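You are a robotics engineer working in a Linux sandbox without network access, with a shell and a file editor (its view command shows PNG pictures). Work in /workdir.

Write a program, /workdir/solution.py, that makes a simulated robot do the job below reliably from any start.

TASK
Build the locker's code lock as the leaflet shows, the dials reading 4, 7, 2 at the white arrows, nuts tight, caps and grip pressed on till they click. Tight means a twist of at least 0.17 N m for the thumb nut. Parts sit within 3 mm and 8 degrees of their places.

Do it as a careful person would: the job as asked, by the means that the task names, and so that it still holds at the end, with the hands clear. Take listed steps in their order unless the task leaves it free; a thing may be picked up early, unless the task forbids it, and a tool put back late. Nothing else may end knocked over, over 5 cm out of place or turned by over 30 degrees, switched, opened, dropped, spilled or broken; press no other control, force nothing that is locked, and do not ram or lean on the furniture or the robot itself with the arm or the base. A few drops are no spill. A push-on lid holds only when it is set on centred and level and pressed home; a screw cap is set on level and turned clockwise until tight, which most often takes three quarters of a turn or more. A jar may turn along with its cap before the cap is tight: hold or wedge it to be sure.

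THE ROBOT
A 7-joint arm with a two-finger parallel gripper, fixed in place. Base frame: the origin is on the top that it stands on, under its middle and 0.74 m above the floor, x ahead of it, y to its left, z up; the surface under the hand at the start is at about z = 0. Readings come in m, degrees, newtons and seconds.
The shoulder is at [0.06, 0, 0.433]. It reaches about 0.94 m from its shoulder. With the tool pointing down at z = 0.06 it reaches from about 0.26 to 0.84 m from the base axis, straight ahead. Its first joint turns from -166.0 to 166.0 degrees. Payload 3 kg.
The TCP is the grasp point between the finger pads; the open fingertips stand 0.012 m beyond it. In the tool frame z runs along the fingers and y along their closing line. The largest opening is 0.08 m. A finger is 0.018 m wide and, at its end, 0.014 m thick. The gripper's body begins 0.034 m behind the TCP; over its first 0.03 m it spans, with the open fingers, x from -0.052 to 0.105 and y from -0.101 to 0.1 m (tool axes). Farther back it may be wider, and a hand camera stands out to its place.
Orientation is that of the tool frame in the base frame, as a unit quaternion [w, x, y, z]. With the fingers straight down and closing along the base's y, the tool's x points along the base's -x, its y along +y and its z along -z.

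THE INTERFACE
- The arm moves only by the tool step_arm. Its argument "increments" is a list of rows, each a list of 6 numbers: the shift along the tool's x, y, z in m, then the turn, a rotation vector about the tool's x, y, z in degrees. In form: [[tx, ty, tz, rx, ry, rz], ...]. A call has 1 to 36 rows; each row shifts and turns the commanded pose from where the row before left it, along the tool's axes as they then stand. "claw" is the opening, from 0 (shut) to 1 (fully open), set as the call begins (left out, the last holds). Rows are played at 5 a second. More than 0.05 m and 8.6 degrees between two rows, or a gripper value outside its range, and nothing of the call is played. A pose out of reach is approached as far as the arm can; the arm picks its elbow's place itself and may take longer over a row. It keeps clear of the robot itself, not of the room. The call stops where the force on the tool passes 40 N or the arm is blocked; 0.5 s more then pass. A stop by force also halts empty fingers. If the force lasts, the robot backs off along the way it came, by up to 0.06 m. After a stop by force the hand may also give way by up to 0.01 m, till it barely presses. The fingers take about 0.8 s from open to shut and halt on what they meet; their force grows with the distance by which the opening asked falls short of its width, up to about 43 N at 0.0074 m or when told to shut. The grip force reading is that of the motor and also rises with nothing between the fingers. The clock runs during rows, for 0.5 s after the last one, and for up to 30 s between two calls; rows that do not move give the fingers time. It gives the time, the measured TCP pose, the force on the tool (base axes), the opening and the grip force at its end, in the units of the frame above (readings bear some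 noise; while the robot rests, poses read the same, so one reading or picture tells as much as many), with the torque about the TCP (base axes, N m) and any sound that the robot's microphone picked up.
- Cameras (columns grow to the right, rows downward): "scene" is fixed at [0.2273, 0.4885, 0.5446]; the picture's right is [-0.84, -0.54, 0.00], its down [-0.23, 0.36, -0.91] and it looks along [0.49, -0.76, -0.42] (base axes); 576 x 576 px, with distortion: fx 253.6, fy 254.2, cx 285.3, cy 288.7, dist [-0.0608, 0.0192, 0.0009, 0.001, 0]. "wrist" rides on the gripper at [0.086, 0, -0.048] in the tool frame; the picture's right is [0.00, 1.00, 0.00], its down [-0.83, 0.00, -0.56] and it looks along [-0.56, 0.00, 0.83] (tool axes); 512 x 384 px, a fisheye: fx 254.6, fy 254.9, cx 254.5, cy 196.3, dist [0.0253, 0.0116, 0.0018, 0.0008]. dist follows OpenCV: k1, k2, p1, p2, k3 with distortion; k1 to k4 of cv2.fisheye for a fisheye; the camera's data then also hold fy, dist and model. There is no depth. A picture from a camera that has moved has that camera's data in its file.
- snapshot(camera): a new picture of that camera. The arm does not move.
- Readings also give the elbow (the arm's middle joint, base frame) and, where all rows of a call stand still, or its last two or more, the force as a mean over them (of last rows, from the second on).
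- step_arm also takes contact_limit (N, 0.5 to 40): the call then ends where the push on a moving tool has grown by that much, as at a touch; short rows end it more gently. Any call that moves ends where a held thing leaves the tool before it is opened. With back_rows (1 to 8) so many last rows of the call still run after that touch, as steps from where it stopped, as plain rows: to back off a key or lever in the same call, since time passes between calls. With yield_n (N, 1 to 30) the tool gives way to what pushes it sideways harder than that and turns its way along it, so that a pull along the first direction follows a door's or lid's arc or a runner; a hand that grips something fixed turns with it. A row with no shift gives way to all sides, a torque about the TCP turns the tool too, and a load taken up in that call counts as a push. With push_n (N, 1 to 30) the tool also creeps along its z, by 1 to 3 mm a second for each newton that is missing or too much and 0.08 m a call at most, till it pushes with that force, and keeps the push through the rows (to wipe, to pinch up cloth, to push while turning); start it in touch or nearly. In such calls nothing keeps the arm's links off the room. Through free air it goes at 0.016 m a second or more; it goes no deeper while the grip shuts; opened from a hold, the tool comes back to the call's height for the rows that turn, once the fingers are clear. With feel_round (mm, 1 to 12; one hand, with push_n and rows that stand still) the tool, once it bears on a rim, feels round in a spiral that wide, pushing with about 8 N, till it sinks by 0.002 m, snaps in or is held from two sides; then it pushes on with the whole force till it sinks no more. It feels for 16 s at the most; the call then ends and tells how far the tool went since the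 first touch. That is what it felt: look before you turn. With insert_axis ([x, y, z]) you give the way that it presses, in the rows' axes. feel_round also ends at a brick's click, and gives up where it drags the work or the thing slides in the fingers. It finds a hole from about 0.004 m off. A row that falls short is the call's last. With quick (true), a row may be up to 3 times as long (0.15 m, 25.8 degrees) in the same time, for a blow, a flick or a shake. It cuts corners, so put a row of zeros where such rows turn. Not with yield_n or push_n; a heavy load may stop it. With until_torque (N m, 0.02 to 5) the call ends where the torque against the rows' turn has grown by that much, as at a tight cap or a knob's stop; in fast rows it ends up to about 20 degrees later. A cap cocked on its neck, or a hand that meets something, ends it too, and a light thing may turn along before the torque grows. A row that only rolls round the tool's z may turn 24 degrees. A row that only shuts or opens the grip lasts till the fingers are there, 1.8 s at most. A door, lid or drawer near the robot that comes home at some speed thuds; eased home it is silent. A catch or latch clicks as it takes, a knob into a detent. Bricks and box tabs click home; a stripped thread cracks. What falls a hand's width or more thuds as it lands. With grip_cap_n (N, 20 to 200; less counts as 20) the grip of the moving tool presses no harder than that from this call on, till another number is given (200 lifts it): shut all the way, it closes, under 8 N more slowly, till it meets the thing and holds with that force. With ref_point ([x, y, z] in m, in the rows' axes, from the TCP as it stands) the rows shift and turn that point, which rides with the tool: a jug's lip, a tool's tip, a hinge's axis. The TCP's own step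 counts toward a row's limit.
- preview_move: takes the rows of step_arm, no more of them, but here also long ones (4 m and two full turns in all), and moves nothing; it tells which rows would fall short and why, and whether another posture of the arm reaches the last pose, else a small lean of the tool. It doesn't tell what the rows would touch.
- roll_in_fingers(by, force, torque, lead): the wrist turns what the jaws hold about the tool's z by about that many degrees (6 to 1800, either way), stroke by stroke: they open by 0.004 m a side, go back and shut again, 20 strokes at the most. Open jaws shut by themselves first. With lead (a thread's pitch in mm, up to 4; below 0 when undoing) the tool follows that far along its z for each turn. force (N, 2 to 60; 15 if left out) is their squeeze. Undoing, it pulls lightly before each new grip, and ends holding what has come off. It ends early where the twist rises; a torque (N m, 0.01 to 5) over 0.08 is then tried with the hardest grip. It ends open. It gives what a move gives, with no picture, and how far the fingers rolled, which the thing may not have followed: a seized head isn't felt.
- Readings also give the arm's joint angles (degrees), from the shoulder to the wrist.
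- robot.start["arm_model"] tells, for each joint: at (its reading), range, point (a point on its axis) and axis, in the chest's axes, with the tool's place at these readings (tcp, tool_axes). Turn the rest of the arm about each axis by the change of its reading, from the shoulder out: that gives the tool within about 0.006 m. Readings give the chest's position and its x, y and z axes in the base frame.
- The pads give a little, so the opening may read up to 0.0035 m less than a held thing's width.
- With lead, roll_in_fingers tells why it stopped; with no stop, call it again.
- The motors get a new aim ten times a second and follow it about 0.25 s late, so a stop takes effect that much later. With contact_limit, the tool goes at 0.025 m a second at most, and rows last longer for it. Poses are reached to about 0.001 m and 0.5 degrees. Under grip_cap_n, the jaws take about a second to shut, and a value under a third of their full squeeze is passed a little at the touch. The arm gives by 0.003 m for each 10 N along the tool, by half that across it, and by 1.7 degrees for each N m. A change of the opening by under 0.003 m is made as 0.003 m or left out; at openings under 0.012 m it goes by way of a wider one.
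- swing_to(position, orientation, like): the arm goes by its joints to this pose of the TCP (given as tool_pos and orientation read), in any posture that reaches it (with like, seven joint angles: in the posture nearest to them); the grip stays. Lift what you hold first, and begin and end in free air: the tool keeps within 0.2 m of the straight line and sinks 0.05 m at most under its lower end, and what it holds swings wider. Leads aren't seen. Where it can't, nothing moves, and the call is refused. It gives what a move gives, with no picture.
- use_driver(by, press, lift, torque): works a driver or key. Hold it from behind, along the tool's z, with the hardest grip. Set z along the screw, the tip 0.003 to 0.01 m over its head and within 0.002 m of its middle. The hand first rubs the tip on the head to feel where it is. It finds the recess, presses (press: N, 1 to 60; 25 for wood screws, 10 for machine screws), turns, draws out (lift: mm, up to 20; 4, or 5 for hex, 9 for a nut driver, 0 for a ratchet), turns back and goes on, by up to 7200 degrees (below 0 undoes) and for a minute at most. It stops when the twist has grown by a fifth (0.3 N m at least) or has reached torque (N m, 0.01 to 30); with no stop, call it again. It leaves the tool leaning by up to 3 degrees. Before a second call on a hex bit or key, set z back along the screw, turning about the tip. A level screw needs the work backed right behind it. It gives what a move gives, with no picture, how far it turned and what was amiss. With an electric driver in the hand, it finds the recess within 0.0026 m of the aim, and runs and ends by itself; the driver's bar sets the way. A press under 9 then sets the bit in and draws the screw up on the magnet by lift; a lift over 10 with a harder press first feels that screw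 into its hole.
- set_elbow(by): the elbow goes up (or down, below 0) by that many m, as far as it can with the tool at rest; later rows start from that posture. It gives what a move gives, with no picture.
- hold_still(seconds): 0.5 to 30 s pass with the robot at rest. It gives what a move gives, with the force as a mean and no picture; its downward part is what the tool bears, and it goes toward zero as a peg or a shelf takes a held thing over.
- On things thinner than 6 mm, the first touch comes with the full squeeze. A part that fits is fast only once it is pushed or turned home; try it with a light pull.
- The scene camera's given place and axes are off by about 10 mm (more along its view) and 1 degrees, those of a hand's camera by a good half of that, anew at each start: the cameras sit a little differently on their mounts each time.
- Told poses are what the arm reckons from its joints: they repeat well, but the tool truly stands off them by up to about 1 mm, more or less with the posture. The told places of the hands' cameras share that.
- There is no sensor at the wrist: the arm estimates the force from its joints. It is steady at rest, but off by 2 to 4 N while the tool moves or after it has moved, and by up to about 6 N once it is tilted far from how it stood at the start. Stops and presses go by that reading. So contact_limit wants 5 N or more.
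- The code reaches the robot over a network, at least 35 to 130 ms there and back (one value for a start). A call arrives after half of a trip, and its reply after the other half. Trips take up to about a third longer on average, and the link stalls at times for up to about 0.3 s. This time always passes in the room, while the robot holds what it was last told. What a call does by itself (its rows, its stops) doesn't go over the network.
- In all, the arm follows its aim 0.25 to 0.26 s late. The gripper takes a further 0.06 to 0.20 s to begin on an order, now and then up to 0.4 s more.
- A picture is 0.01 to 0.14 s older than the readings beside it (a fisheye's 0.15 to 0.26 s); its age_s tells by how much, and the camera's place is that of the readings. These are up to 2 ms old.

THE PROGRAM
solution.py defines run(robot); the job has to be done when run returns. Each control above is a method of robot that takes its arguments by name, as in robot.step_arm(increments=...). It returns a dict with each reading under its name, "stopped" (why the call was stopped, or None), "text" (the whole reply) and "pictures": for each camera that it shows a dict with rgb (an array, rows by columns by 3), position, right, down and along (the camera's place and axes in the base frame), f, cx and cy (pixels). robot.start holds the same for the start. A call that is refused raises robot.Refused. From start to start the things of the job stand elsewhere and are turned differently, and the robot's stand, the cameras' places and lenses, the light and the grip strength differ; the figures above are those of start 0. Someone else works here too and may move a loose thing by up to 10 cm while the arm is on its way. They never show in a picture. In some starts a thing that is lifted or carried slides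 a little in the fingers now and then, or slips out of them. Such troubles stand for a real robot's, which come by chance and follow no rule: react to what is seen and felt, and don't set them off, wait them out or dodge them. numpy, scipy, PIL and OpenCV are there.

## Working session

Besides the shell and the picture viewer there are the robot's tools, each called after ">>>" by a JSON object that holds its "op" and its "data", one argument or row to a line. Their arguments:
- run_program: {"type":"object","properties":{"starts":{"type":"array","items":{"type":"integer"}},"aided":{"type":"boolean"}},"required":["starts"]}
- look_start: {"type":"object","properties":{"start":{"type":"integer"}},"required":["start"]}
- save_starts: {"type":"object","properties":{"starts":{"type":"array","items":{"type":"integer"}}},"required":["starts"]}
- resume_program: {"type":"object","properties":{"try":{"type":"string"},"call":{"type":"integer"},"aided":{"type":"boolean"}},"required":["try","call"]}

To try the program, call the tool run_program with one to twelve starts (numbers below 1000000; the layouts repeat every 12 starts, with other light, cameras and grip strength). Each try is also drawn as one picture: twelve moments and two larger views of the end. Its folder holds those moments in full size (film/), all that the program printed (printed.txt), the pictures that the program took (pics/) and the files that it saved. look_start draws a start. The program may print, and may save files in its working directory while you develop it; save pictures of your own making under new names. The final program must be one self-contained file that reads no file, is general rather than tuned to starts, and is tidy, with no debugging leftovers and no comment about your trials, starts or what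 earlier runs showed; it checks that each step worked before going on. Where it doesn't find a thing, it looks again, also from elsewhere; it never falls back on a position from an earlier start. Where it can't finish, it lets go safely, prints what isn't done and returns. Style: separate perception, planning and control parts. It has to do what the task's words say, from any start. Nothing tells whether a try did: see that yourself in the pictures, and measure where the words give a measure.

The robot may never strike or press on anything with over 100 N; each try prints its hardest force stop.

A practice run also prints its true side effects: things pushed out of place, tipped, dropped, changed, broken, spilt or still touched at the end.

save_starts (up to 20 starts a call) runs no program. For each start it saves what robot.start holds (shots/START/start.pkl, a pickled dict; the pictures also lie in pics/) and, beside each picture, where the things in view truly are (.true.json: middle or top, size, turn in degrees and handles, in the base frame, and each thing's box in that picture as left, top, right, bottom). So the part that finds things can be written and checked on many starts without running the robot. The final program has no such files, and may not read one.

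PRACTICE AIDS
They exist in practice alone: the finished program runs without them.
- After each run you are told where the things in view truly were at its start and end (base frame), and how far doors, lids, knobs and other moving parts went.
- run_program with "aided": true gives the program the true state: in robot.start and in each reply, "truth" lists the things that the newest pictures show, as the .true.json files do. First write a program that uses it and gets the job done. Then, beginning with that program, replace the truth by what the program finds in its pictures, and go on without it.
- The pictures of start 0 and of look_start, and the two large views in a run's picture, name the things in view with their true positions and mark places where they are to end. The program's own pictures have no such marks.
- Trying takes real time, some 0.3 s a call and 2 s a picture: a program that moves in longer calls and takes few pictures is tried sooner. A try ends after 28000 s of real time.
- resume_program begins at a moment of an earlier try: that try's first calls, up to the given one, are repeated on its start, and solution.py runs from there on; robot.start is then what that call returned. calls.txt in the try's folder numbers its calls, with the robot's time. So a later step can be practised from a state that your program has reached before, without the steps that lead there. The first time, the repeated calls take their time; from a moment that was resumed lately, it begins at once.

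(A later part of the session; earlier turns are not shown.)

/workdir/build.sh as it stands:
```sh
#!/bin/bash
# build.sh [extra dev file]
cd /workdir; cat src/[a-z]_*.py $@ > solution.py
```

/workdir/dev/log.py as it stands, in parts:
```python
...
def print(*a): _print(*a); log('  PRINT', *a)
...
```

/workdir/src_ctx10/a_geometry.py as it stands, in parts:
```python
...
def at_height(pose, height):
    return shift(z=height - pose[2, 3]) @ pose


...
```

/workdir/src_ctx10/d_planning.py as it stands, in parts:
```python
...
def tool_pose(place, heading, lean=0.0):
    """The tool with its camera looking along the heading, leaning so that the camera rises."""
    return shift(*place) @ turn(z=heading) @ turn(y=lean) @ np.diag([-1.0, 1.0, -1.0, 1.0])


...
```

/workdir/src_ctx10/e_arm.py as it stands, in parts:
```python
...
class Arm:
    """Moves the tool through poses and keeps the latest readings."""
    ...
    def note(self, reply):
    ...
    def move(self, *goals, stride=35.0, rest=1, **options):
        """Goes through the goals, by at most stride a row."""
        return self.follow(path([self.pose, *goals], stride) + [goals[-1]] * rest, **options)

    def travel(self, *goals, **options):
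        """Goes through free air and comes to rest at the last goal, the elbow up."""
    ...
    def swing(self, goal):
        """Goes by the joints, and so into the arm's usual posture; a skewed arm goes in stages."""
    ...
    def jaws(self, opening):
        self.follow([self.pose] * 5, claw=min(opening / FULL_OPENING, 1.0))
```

View /workdir/runs/036_start66/film.png

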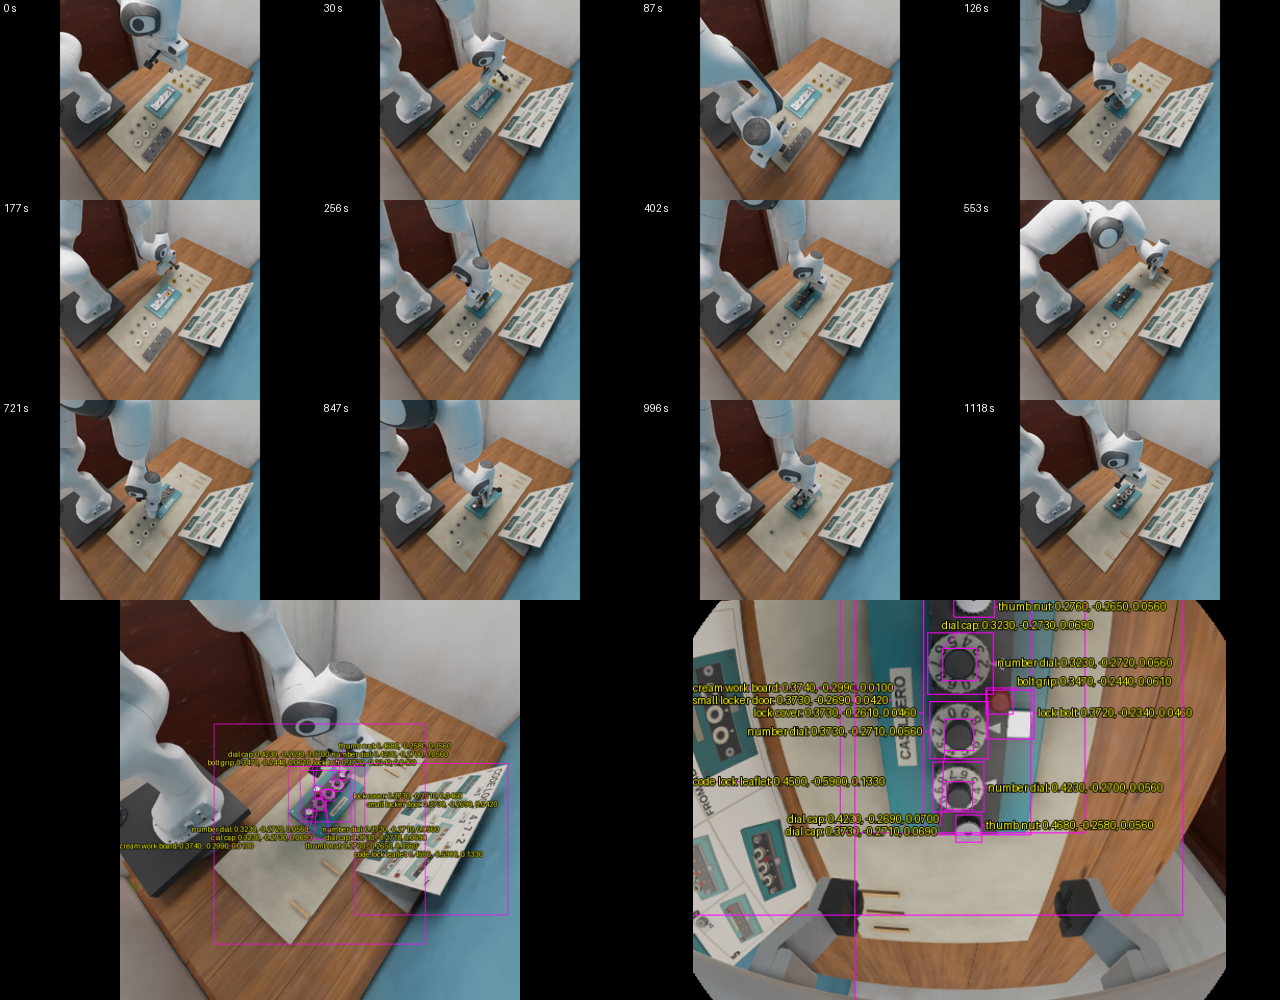

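```bash
cd /workdir && grep -l -E "push 30" runs/03[0345]_start*/log.txt; for f in $(grep -l -E "push 30" runs/03[0345]_start*/log.txt); do echo "== $f"; grep -B6 -A7 -E "push 30" $f | cut -c1-230 | grep -v -E "pic|see_door" | head -40; done | head -150
```

```text
runs/030_start44/log.txt
runs/030_start48/log.txt
runs/030_start50/log.txt
runs/033_start52/log.txt
runs/033_start53/log.txt
runs/033_start54/log.txt
runs/033_start55/log.txt
runs/033_start56/log.txt
runs/033_start57/log.txt
runs/033_start58/log.txt
runs/033_start59/log.txt
runs/033_start60/log.txt
runs/033_start61/log.txt
runs/034_start100/log.txt
runs/034_start106/log.txt
runs/035_start100/log.txt
runs/035_start101/log.txt
runs/035_start103/log.txt
runs/035_start106/log.txt
runs/035_start107/log.txt
runs/035_start109/log.txt
runs/035_start111/log.txt
== runs/030_start44/log.txt
    held -0.5 -0.0 13.5 change -0.0 0.0 -0.1 -0.0 0.0 -0.0 q 0.79
    sink 6.0 err 0.5 0.1 3.5 F -0.7 2.1 1.5 stop
    sink 6.0 err 0.3 -0.3 3.7 F 0.4 0.8 1.9 stop
    push 18.0 {} 0.3 0.0 -0.4 F -5.7 -0.9 17.8
    !! t1120 None ['heard: snap'] op 0.0 at 607.4 153.1 87.6
    push 30.0 {} 0.1 -0.1 -1.0 F -7.2 -2.6 28.0
    push 6.0 {} 0.0 0.1 0.2 F 0.4 1.0 5.3
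    fit see_seated 0.0 -0.1 -0.1 -0.0 -0.0 0.0 q 0.88
    fit see_seated -0.0 -0.1 -1.2 -0.0 -0.0 0.0 q 0.89
    fit see_seated 0.0 -0.1 -2.1 -0.0 -0.0 0.0 q 0.89
STEP 11 the middle cap call~596 t 1127.0
--
    held -0.1 0.0 13.5 change 0.0 0.1 0.1 -0.0 0.0 -0.0 q 0.84
    sink 6.0 err 0.2 0.6 3.0 F 0.2 2.4 1.9 stop
    sink 6.0 err 1.4 -0.2 3.8 F -0.5 1.9 1.0 stop
    push 18.0 {} 0.5 0.0 -0.4 F -2.4 -0.1 17.8
    !! t1223 None ['heard: snap'] op 0.0 at 509.2 147.4 87.5
    push 30.0 {} -0.2 -0.3 -1.2 F -6.4 -1.4 28.1
    push 6.0 {} -0.2 0.0 0.2 F 0.8 0.6 7.0
    fit see_seated 0.1 -0.1 -0.2 0.0 0.0 0.0 q 0.82
    fit see_seated 0.1 -0.1 -1.2 0.0 0.0 0.0 q 0.82
    fit see_seated 0.1 -0.0 -2.2 0.0 0.0 0.0 q 0.81
STEP 13 the grip call~651 t 1230.4
== runs/030_start48/log.txt
    held -0.1 -0.0 13.8 change 0.0 0.0 -0.5 0.0 -0.0 -0.0 q 0.73
    sink 6.0 err -0.2 0.0 3.3 F 0.1 -1.9 -0.5 stop
    sink 6.0 err 0.1 0.1 3.7 F 0.5 -0.4 0.0 stop
    push 18.0 {} 0.1 0.1 -0.4 F -6.3 -2.2 18.0
    !! t1226 None ['heard: snap'] op 0.0 at 532.4 147.1 87.6
    push 30.0 {} 0.4 -0.3 -1.4 F -10.3 -2.8 28.9
    push 6.0 {} -0.1 0.1 0.3 F -1.5 -0.1 5.2
    fit see_seated 0.1 -0.2 -0.3 0.0 0.0 0.0 q 0.85
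    fit see_seated 0.1 -0.2 -1.3 0.0 0.0 0.0 q 0.84
    fit see_seated 0.1 -0.2 -2.3 0.0 0.0 0.0 q 0.84
STEP 12 the right cap call~646 t 1233.7
--
    post -0.0 0.9 -0.0 -0.0 0.0 0.0
    sink 6.0 err 0.2 0.5 3.7 F -0.1 -0.5 0.3 stop
    sink 6.0 err -0.1 0.1 4.3 F -1.0 -1.8 2.3 stop
    push 18.0 {} 0.9 -0.1 -0.5 F -4.1 -1.9 18.6
    !! t1342 None ['heard: snap'] op 0.0 at 495.4 149.3 82.3
    push 30.0 {} -0.1 -0.3 -0.9 F -10.1 -4.8 30.4
    push 6.0 {} 0.0 0.0 0.2 F -2.1 -2.0 6.3
    fit see_seated 0.3 1.1 1.7 -0.0 -0.0 0.0 q 0.85
    fit see_seated 0.4 1.1 0.8 -0.0 -0.0 0.0 q 0.84
    fit see_seated 0.4 1.1 -0.1 -0.0 0.0 0.0 q 0.84
STEP 7 the left dial call~707 t 1349.2
== runs/030_start50/log.txt
    held -0.4 -0.0 14.4 change 0.0 0.0 -0.0 0.0 -0.0 -0.0 q 0.81
    sink 6.0 err 0.2 -0.1 3.1 F 1.6 0.5 0.8 stop
    sink 6.0 err -0.4 -0.0 3.0 F -0.1 1.9 2.3 stop
    push 18.0 {} 0.3 -0.1 -0.4 F -5.8 0.4 17.8
    !! t1024 None ['heard: snap'] op 0.0 at 504.3 112.0 87.7
    push 30.0 {} 0.0 0.1 -0.8 F -9.1 -0.2 28.9
    push 6.0 {} 0.0 0.0 0.3 F -1.0 1.8 5.2
    fit see_seated 0.1 0.0 0.2 -0.0 0.0 0.0 q 0.91
    fit see_seated 0.2 0.0 -0.8 -0.0 0.0 0.0 q 0.90
    fit see_seated 0.2 0.0 -1.8 -0.0 0.0 0.0 q 0.91
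STEP 12 the right cap call~537 t 1031.7
--
    held 0.6 -0.0 14.6 change -0.0 -0.0 -0.2 0.0 -0.0 -0.0 q 0.77
    sink 6.0 err -0.2 0.2 3.1 F 1.2 -0.3 2.4 stop
    sink 6.0 err -0.1 -0.3 3.3 F -0.4 2.8 1.7 stop
    push 18.0 {} 0.3 -0.2 -0.4 F -5.1 1.2 17.9
    !! t1101 None ['heard: snap'] op 0.0 at 469.5 75.5 87.6
    push 30.0 {} 0.0 -0.1 -1.2 F -9.3 0.8 30.5
    push 6.0 {} 0.0 -0.1 0.3 F -1.8 2.2 8.2
    fit see_seated 0.2 0.0 -0.1 0.0 0.0 0.0 q 0.88
    fit see_seated 0.2 0.1 -1.1 -0.0 0.0 0.0 q 0.88
    fit see_seated 0.2 0.1 -2.1 0.0 0.0 0.0 q 0.88
STEP 13 the grip call~580 t 1108.6
--
    post 0.2 -2.3 -0.0 -0.0 0.0 -0.0
    sink 6.0 err 0.3 0.3 3.7 F 1.3 1.3 0.1 stop
    sink 6.0 err 1.0 -0.1 4.3 F 0.4 1.9 1.5 stop
    push 18.0 {} 0.2 0.2 -0.4 F -2.3 -1.5 17.6
    !! t1151 None ['heard: snap'] op 0.0 at 466.6 115.8 82.2
    push 30.0 {} -0.2 -0.2 -1.1 F -6.5 -1.0 30.6
    push 6.0 {} 0.0 0.0 0.1 F 1.4 1.4 5.7
    fit see_seated 0.2 0.3 1.7 -0.0 0.0 -0.0 q 0.93
    fit see_seated 0.2 0.3 0.7 -0.0 0.0 -0.0 q 0.94
    fit see_seated 0.3 0.3 -0.2 -0.0 0.0 -0.0 q 0.94
STEP 7 the left dial call~607 t 1158.7
== runs/033_start52/log.txt
    sink 6.0 err 0.3 -0.2 8.7 F -0.6 0.2 -0.1 stop
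    sink 12.0 err 0.2 0.3 3.3 F -0.5 -0.3 0.5 stop
    sink 6.0 err 0.3 -1.2 3.3 F -1.9 1.3 0.2 stop
    push 18.0 {} 0.2 0.2 -0.4 F -4.9 -5.1 18.1
    !! t1018 None ['heard: snap'] op 0.0 at 273.0 440.7 87.3
    push 30.0 {} 0.2 0.0 -1.0 F -5.3 -9.7 29.1
    push 6.0 {} 0.0 0.1 0.2 F -1.7 -1.6 6.2
    fit see_seated 0.1 0.2 0.2 -0.0 -0.0 0.0 q 0.85
    fit see_seated 0.1 0.2 -0.8 -0.0 -0.0 0.0 q 0.85
    fit see_seated 0.1 0.2 -1.8 -0.0 -0.0 0.0 q 0.85
STEP 12 the right cap call~537 t 1025.0
--
    held 0.3 0.0 14.0 change -0.1 0.1 -0.2 -0.0 -0.0 0.0 q 0.84
    sink 6.0 err 0.8 0.5 3.3 F -0.5 -1.2 1.7 stop
    sink 6.0 err 0.3 0.6 3.6 F -0.1 -0.2 1.7 stop
    push 18.0 {} 0.2 0.4 -0.4 F -2.9 -4.0 17.4
    !! t1090 None ['heard: snap'] op 0.0 at 272.3 392.5 87.1
    push 30.0 {} 0.3 -0.1 -1.4 F -4.5 -7.8 29.2
    push 6.0 {} -0.1 0.0 0.2 F -0.7 -1.1 7.2
    fit see_seated 0.1 0.4 0.1 -0.0 0.0 0.0 q 0.94
    fit see_seated 0.1 0.4 -0.8 -0.0 0.0 0.0 q 0.94
    fit see_seated 0.1 0.4 -1.8 -0.0 0.0 0.0 q 0.94
STEP 13 the grip call~576 t 1096.9
--
    post -0.5 0.1 -0.0 -0.0 0.0 0.0
    sink 6.0 err 0.8 -0.3 3.5 F -0.4 -0.1 1.5 stop
    sink 6.0 err 0.8 0.5 4.6 F 0.2 0.6 0.5 stop
    push 18.0 {} -0.2 0.6 -0.3 F -2.4 -5.4 18.1
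    !! t1143 None ['heard: snap'] op 0.0 at 244.3 419.1 81.9
    push 30.0 {} -0.1 -0.1 -1.0 F -5.0 -7.0 31.0
    push 6.0 {} -0.1 -0.3 0.2 F -1.5 1.1 6.5
    fit see_seated 1.8 1.3 2.9 0.0 0.0 -0.0 q 0.84
    fit see_seated 1.8 1.3 1.9 0.0 0.0 -0.0 q 0.84
    fit see_seated 1.8 1.3 1.0 0.0 0.0 -0.0 q 0.85
== runs/033_start53/log.txt
    held -0.2 -0.0 13.5 change 0.1 -0.0 0.3 0.0 0.0 0.0 q 0.90
    sink 6.0 err 0.3 0.7 3.2 F -2.6 0.3 0.2 stop
    sink 6.0 err -0.1 -0.9 3.4 F -1.7 0.9 1.3 stop
    push 18.0 {} 0.2 0.4 -0.3 F -3.7 -4.8 17.3
    !! t1014 None ['heard: snap'] op 0.0 at 274.0 450.9 87.4
    push 30.0 {} 0.2 -0.2 -1.2 F -5.5 -9.2 29.2
    push 6.0 {} -0.1 0.0 0.3 F -1.7 -0.8 6.1
    fit see_seated 0.0 0.1 0.1 -0.0 -0.0 0.0 q 0.91
    fit see_seated 0.0 0.1 -0.9 -0.0 -0.0 0.0 q 0.91
    fit see_seated 0.1 0.1 -1.9 -0.0 -0.0 0.0 q 0.91
STEP 12 the right cap call~528 t 1020.9
--
    held 1.2 0.0 14.3 change -0.0 -0.0 -1.3 0.0 0.0 -0.0 q 0.81
    sink 6.0 err 0.6 -0.7 4.1 F -0.3 -0.1 0.0 stop
    sink 6.0 err 0.5 -0.2 3.3 F -2.8 -1.0 0.4 stop
    push 18.0 {} 0.4 0.8 -0.4 F -4.3 -3.7 17.9
    !! t1063 None ['heard: snap'] op 0.0 at 274.6 402.0 87.4
    push 30.0 {} 0.0 -0.1 -1.0 F -5.8 -7.3 30.0
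    push 6.0 {} 0.0 0.0 0.3 F -1.9 0.1 5.7
    fit see_seated 0.0 0.2 -0.3 -0.0 -0.0 0.0 q 0.83
    fit see_seated 0.0 0.2 -1.3 -0.0 -0.0 0.0 q 0.83
    fit see_seated 0.1 0.2 -2.2 -0.0 -0.0 0.0 q 0.83
STEP 13 the grip call~555 t 1070.0
== runs/033_start54/log.txt
    held -0.5 0.0 14.1 change 0.1 -0.0 0.1 0.0 0.0 0.0 q 0.72
    sink 6.0 err 0.1 -0.0 3.6 F 0.5 -0.9 2.9 stop
    sink 6.0 err -0.8 -0.0 3.9 F 1.4 1.6 4.0 stop
    push 18.0 {} 0.1 -0.1 -0.4 F -4.5 4.3 17.4
    !! t959 None ['heard: snap'] op 0.0 at 425.3 -268.5 87.9
    push 30.0 {} 0.0 0.0 -1.2 F -5.5 6.8 28.5
```

```bash
cd /workdir && for s in 66 70; do echo == $s; python3 - <<EOF
L=[l.split() for l in open('runs/036_start$s/calls.txt')]
t=[float(l[1]) for l in L]
n=len(L)
out=[]
for i in range(n-135,n):
    out.append('%s:%s%.1f'%(L[i][0],{'step_arm':'','snapshot':'S','swing_to':'W','set_elbow':'E'}[L[i][3]],t[i]-t[i-1]))
print(' '.join(out))
EOF
done
```

```text
== 66
447:W1.2 448:3.2 449:S0.0 450:1.1 451:1.4 452:1.8 453:1.8 454:7.8 455:2.0 456:S0.1 457:1.4 458:1.2 459:2.0 460:1.4 461:1.8 462:1.4 463:1.8 464:W1.9 465:2.6 466:S0.1 467:3.3 468:S0.1 469:5.3 470:S0.0 471:1.1 472:1.2 473:1.6 474:1.8 475:5.8 476:S0.1 477:1.5 478:1.2 479:1.8 480:1.8 481:1.2 482:2.0 483:1.0 484:1.2 485:1.3 486:3.0 487:2.9 488:1.0 489:1.0 490:2.3 491:S0.1 492:4.0 493:E0.9 494:S0.1 495:5.1 496:W1.2 497:3.4 498:S0.1 499:1.0 500:1.2 501:1.8 502:2.0 503:6.0 504:S0.1 505:1.4 506:1.1 507:1.8 508:1.8 509:1.2 510:2.0 511:1.0 512:1.2 513:1.3 514:3.0 515:3.0 516:1.0 517:1.0 518:2.2 519:S0.3 520:4.2 521:E1.5 522:S0.1 523:6.1 524:E1.1 525:S0.1 526:1.0 527:1.2 528:1.6 529:1.8 530:6.2 531:S0.1 532:1.4 533:1.1 534:1.8 535:1.8 536:1.2 537:2.0 538:1.0 539:1.2 540:1.3 541:3.0 542:3.0 543:1.0 544:1.0 545:2.2 546:S0.1 547:5.1 548:1.6 549:S0.1 550:5.5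 551:S0.1 552:1.1 553:1.2 554:1.7 555:2.0 556:6.3 557:1.6 558:S0.1 559:1.3 560:1.2 561:1.8 562:1.8 563:1.2 564:2.2 565:1.0 566:1.2 567:1.2 568:1.1 569:3.0 570:1.0 571:1.0 572:2.4 573:S0.1 574:3.2 575:S0.0 576:2.5 577:S0.1 578:2.4 579:S0.1 580:1.1 581:2.6
== 70
538:1.6 539:1.9 540:5.6 541:S0.2 542:1.3 543:1.3 544:1.8 545:1.8 546:1.3 547:2.0 548:1.0 549:1.3 550:1.3 551:3.1 552:3.0 553:1.0 554:1.0 555:2.3 556:S0.2 557:4.0 558:S0.1 559:6.0 560:W1.2 561:3.7 562:S0.1 563:1.0 564:1.2 565:1.7 566:1.8 567:3.9 568:2.3 569:1.8 570:1.7 571:2.5 572:S0.1 573:6.3 574:S0.1 575:1.1 576:1.2 577:1.7 578:2.2 579:6.0 580:S0.1 581:1.4 582:1.3 583:1.2 584:1.6 585:1.9 586:1.2 587:2.0 588:1.1 589:1.2 590:1.3 591:3.1 592:3.0 593:1.0 594:1.1 595:2.3 596:S0.1 597:4.4 598:E0.9 599:S0.1 600:6.0 601:W2.3 602:3.5 603:S0.1 604:1.1 605:1.2 606:1.7 607:1.8 608:5.8 609:2.5 610:1.8 611:1.6 612:2.6 613:S0.1 614:5.9 615:S0.1 616:1.0 617:1.3 618:1.6 619:2.1 620:5.6 621:S0.1 622:1.4 623:1.2 624:1.8 625:1.8 626:1.3 627:2.0 628:1.0 629:1.2 630:1.3 631:3.1 632:3.0 633:1.0 634:1.1 635:2.3 636:S0.1 637:5.1 638:S0.1 639:6.0 640:S0.1 641:1.1 642:1.2 643:2.2 644:1.8 645:6.2 646:S0.1 647:1.5 648:1.2 649:1.2 650:1.3 651:1.0 652:1.8 653:1.8 654:1.2 655:2.5 656:1.0 657:1.3 658:1.2 659:1.1 660:3.0 661:1.1 662:1.0 663:2.3 664:S0.1 665:3.2 666:S0.2 667:2.4 668:S0.1 669:2.4 670:S0.1 671:1.2 672:2.6
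```

```bash
cd /workdir && cat > solution.py <<'EOF'
def run(robot):
    print(robot.start['text'])
EOF
```

```text
(no output)
```

>>> {"op": "resume_program", "data": {
  "try": "036_start66",
  "call": 568
}}

```text
start 66: the program ran to its end; ended at 1098 s after 0 calls; force stops 1, the hardest at 40 N; side effects: cl knob is still touched; picture: runs/037_start66/film.png
truly, at the start (base frame, m): small locker door middle [0.373, -0.269, 0.042], turned -178.0 degrees; lock bolt middle [0.692, -0.378, 0.035], turned -178.0 degrees; lock cover middle [0.119, -0.433, 0.024], turned -178.0 degrees; notched wheel middle [0.561, -0.222, 0.029], turned -128.0 degrees; number dial middle [0.185, -0.336, 0.018], turned -158.0 degrees; notched wheel middle [0.564, -0.292, 0.029], turned 147.0 degrees; number dial middle [0.115, -0.339, 0.018], turned 102.0 degrees; notched wheel middle [0.567, -0.362, 0.029], turned -78.0 degrees; number dial middle [0.045, -0.342, 0.018], turned -48.0 degrees; dial cap middle [0.182, -0.261, 0.019], turned -178.0 degrees; dial cap middle [0.122, -0.264, 0.019], turned -178.0 degrees; dial cap middle [0.062, -0.266, 0.019], turned -178.0 degrees; thumb nut middle [0.644, -0.299, 0.019], turned -178.0 degrees; thumb nut middle [0.709, -0.296, 0.019], turned -178.0 degrees; bolt grip middle [0.641, -0.229, 0.021], turned -178.0 degrees; cream work board middle [0.374, -0.299, 0.01], turned -178.0 degrees
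truly, at the end (base frame, m): small locker door middle [0.373, -0.269, 0.042], turned -178.0 degrees; lock bolt middle [0.372, -0.234, 0.046], turned -178.0 degrees; lock cover middle [0.373, -0.261, 0.046], turned -178.0 degrees; number dial middle [0.423, -0.27, 0.056], turned 38.0 degrees; number dial middle [0.373, -0.271, 0.056], turned -70.0 degrees; number dial middle [0.323, -0.272, 0.056], turned 110.0 degrees; dial cap middle [0.423, -0.269, 0.07], turned -178.0 degrees; dial cap middle [0.373, -0.271, 0.069], turned -178.0 degrees; dial cap middle [0.323, -0.273, 0.069], turned -163.0 degrees; thumb nut middle [0.468, -0.258, 0.056], turned 169.0 degrees; thumb nut middle [0.276, -0.265, 0.056], turned 46.0 degrees; bolt grip middle [0.347, -0.244, 0.061], turned -178.0 degrees; cream work board middle [0.374, -0.299, 0.01], turned -178.0 degrees; code lock leaflet middle [0.45, -0.59, 0.133], turned 180.0 degrees
time: 1098.5
tool_pos: [0.3477, -0.2442, 0.0825]
orientation: [0.0, -0.018, 1.0, 0.001]
wrist_force: [0.4, -1.8, -1.0]
mean force: [-2.37, -0.08, 10.9]
torque: [0.23, 0.06, -0.22]
opening: 0.0
gripper_force: 0.0
joint angles: [-44.6, 27.6, -0.8, 153.5, -22.2, -1.1, -25.0]
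elbow: [0.2151, -0.1549, 0.6749]
joints allow a turn about the tool's z of: [220.0, -220.0]
chest position: [0.0002, -0.0001, 0.433]
chest axes: [[1.0, 0.0, 0.0], [0.0, 1.0, 0.0], [0.0, 0.0, 1.0]]
heard: snap
stops so far: 1, the hardest at 40 N
stopped in row 3: the force on the tool passed its limit at 40 N (the readings are from after the stop); the commanded pose is now the measured one
```

```bash
cd /workdir && cat src/a_geometry.py src/b_models.py src/c_perception.py src/d_planning.py src/e_arm.py > solution.py && cat >> solution.py <<'EOF'


def run(robot):
    arm = Arm(robot)
    for name, x, y in (('0.070 cap', 423.0, -269.3), ('0.069 cap', 373.0, -271.0)):
        arm.move(at_height(arm.pose, 180))
        arm.swing(tool_pose((x, y, 180), 0))
        arm.travel(tool_pose((x, y, 100), 0), claw=30 / 80)
        arm.move(tool_pose((x, y, 77.5), 0), stride=3, rest=3)
        arm.jaws(0)
        base = robot.hold_still(seconds=1)
        print(name, 'opening', base['opening'], 'force', base['wrist_force'], 'z', base['tool_pos'][2])
        for i in range(8):
            r = robot.step_arm(increments=[[0, 0, -0.0008, 0, 0, 0], [0] * 6, [0] * 6])
            print('  z', r['tool_pos'][2], 'Fz', r['wrist_force'][2], [l for l in r['text'].splitlines() if l.startswith('heard')], r['stopped'])
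            arm.note(r)
        arm.jaws(30)
EOF
```

```text
(no output)
```

>>> {"op": "resume_program", "data": {
  "try": "036_start66",
  "call": 581
}}

```text
start 66: the program ran to its end; ended at 1164 s after 30 calls; force stops 1, the hardest at 40 N; side effects: none; picture: runs/038_start66/film.png
truly, at the start (base frame, m): small locker door middle [0.373, -0.269, 0.042], turned -178.0 degrees; lock bolt middle [0.692, -0.378, 0.035], turned -178.0 degrees; lock cover middle [0.119, -0.433, 0.024], turned -178.0 degrees; notched wheel middle [0.561, -0.222, 0.029], turned -128.0 degrees; number dial middle [0.185, -0.336, 0.018], turned -158.0 degrees; notched wheel middle [0.564, -0.292, 0.029], turned 147.0 degrees; number dial middle [0.115, -0.339, 0.018], turned 102.0 degrees; notched wheel middle [0.567, -0.362, 0.029], turned -78.0 degrees; number dial middle [0.045, -0.342, 0.018], turned -48.0 degrees; dial cap middle [0.182, -0.261, 0.019], turned -178.0 degrees; dial cap middle [0.122, -0.264, 0.019], turned -178.0 degrees; dial cap middle [0.062, -0.266, 0.019], turned -178.0 degrees; thumb nut middle [0.644, -0.299, 0.019], turned -178.0 degrees; thumb nut middle [0.709, -0.296, 0.019], turned -178.0 degrees; bolt grip middle [0.641, -0.229, 0.021], turned -178.0 degrees; cream work board middle [0.374, -0.299, 0.01], turned -178.0 degrees
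truly, at the end (base frame, m): small locker door middle [0.373, -0.269, 0.042], turned -178.0 degrees; lock bolt middle [0.372, -0.234, 0.046], turned -178.0 degrees; lock cover middle [0.373, -0.261, 0.046], turned -178.0 degrees; number dial middle [0.423, -0.27, 0.056], turned 38.0 degrees; notched wheel middle [0.423, -0.27, 0.046], turned -178.0 degrees; number dial middle [0.373, -0.271, 0.056], turned -70.0 degrees; number dial middle [0.323, -0.272, 0.056], turned 110.0 degrees; dial cap middle [0.423, -0.269, 0.07], turned -180.0 degrees; dial cap middle [0.373, -0.271, 0.069], turned -179.0 degrees; dial cap middle [0.323, -0.273, 0.069], turned -163.0 degrees; thumb nut middle [0.468, -0.259, 0.056], turned 169.0 degrees; thumb nut middle [0.276, -0.265, 0.056], turned 46.0 degrees; bolt grip middle [0.347, -0.244, 0.061], turned -178.0 degrees; cream work board middle [0.374, -0.299, 0.01], turned -178.0 degrees; code lock leaflet middle [0.45, -0.59, 0.133], turned 180.0 degrees
0.070 cap opening 0.0193 force [-0.5, 1.8, 1.3] z 0.0772
  z 0.0772 Fz 1.3 [] None
  z 0.0772 Fz -0.9 [] None
  z 0.0772 Fz -5.1 [] None
  z 0.0773 Fz -7.7 [] None
  z 0.0773 Fz -11.7 [] None
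  z 0.0774 Fz -11.4 [] None
  z 0.078 Fz -13.6 [] None
  z 0.0784 Fz -14.7 [] None
0.069 cap opening 0.0193 force [-1.3, -3.0, -0.2] z 0.0777
  z 0.0777 Fz -0.2 [] None
  z 0.0777 Fz -3.2 [] None
  z 0.0778 Fz -6.6 [] None
  z 0.0778 Fz -9.3 [] None
  z 0.0779 Fz -13.5 [] None
  z 0.0779 Fz -13.5 [] None
  z 0.078 Fz -16.5 [] None
  z 0.0781 Fz -19.3 [] None
```

```bash
cd /workdir && ./build.sh && cmp solution.py runs/036_start62/solution.py && cmp solution.py dev/solution_036.py && echo identical && python3 -c "import solution; print(solution.run)"; grep -n -E "^import|^from" solution.py; grep -n -i -E "pickle|[^_a-z.]open\(|truth|debug|/workdir|imwrite|np\.load|np\.save" solution.py; grep -c "left the tool" runs/036_start*/printed.txt; grep -c "shifted in the fingers" runs/036_start*/printed.txt; grep -c "would not go in" runs/036_start*/printed.txt | grep -v :0
```

```text
identical
<function run at 0x7fb69fceca40>
7:import contextlib
8:import copy
9:import functools
10:import itertools
12:import cv2
13:import numpy as np
14:from scipy.spatial.transform import Rotation
runs/036_start62/printed.txt:0
runs/036_start63/printed.txt:0
runs/036_start64/printed.txt:1
runs/036_start65/printed.txt:0
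runs/036_start66/printed.txt:0
runs/036_start67/printed.txt:5
runs/036_start68/printed.txt:0
runs/036_start69/printed.txt:0
runs/036_start70/printed.txt:4
runs/036_start71/printed.txt:3
runs/036_start72/printed.txt:0
runs/036_start73/printed.txt:0
runs/036_start62/printed.txt:0
runs/036_start63/printed.txt:0
runs/036_start64/printed.txt:0
runs/036_start65/printed.txt:1
runs/036_start66/printed.txt:0
runs/036_start67/printed.txt:0
runs/036_start68/printed.txt:0
runs/036_start69/printed.txt:2
runs/036_start70/printed.txt:0
runs/036_start71/printed.txt:0
runs/036_start72/printed.txt:2
runs/036_start73/printed.txt:0
runs/036_start68/printed.txt:1
runs/036_start72/printed.txt:1
```

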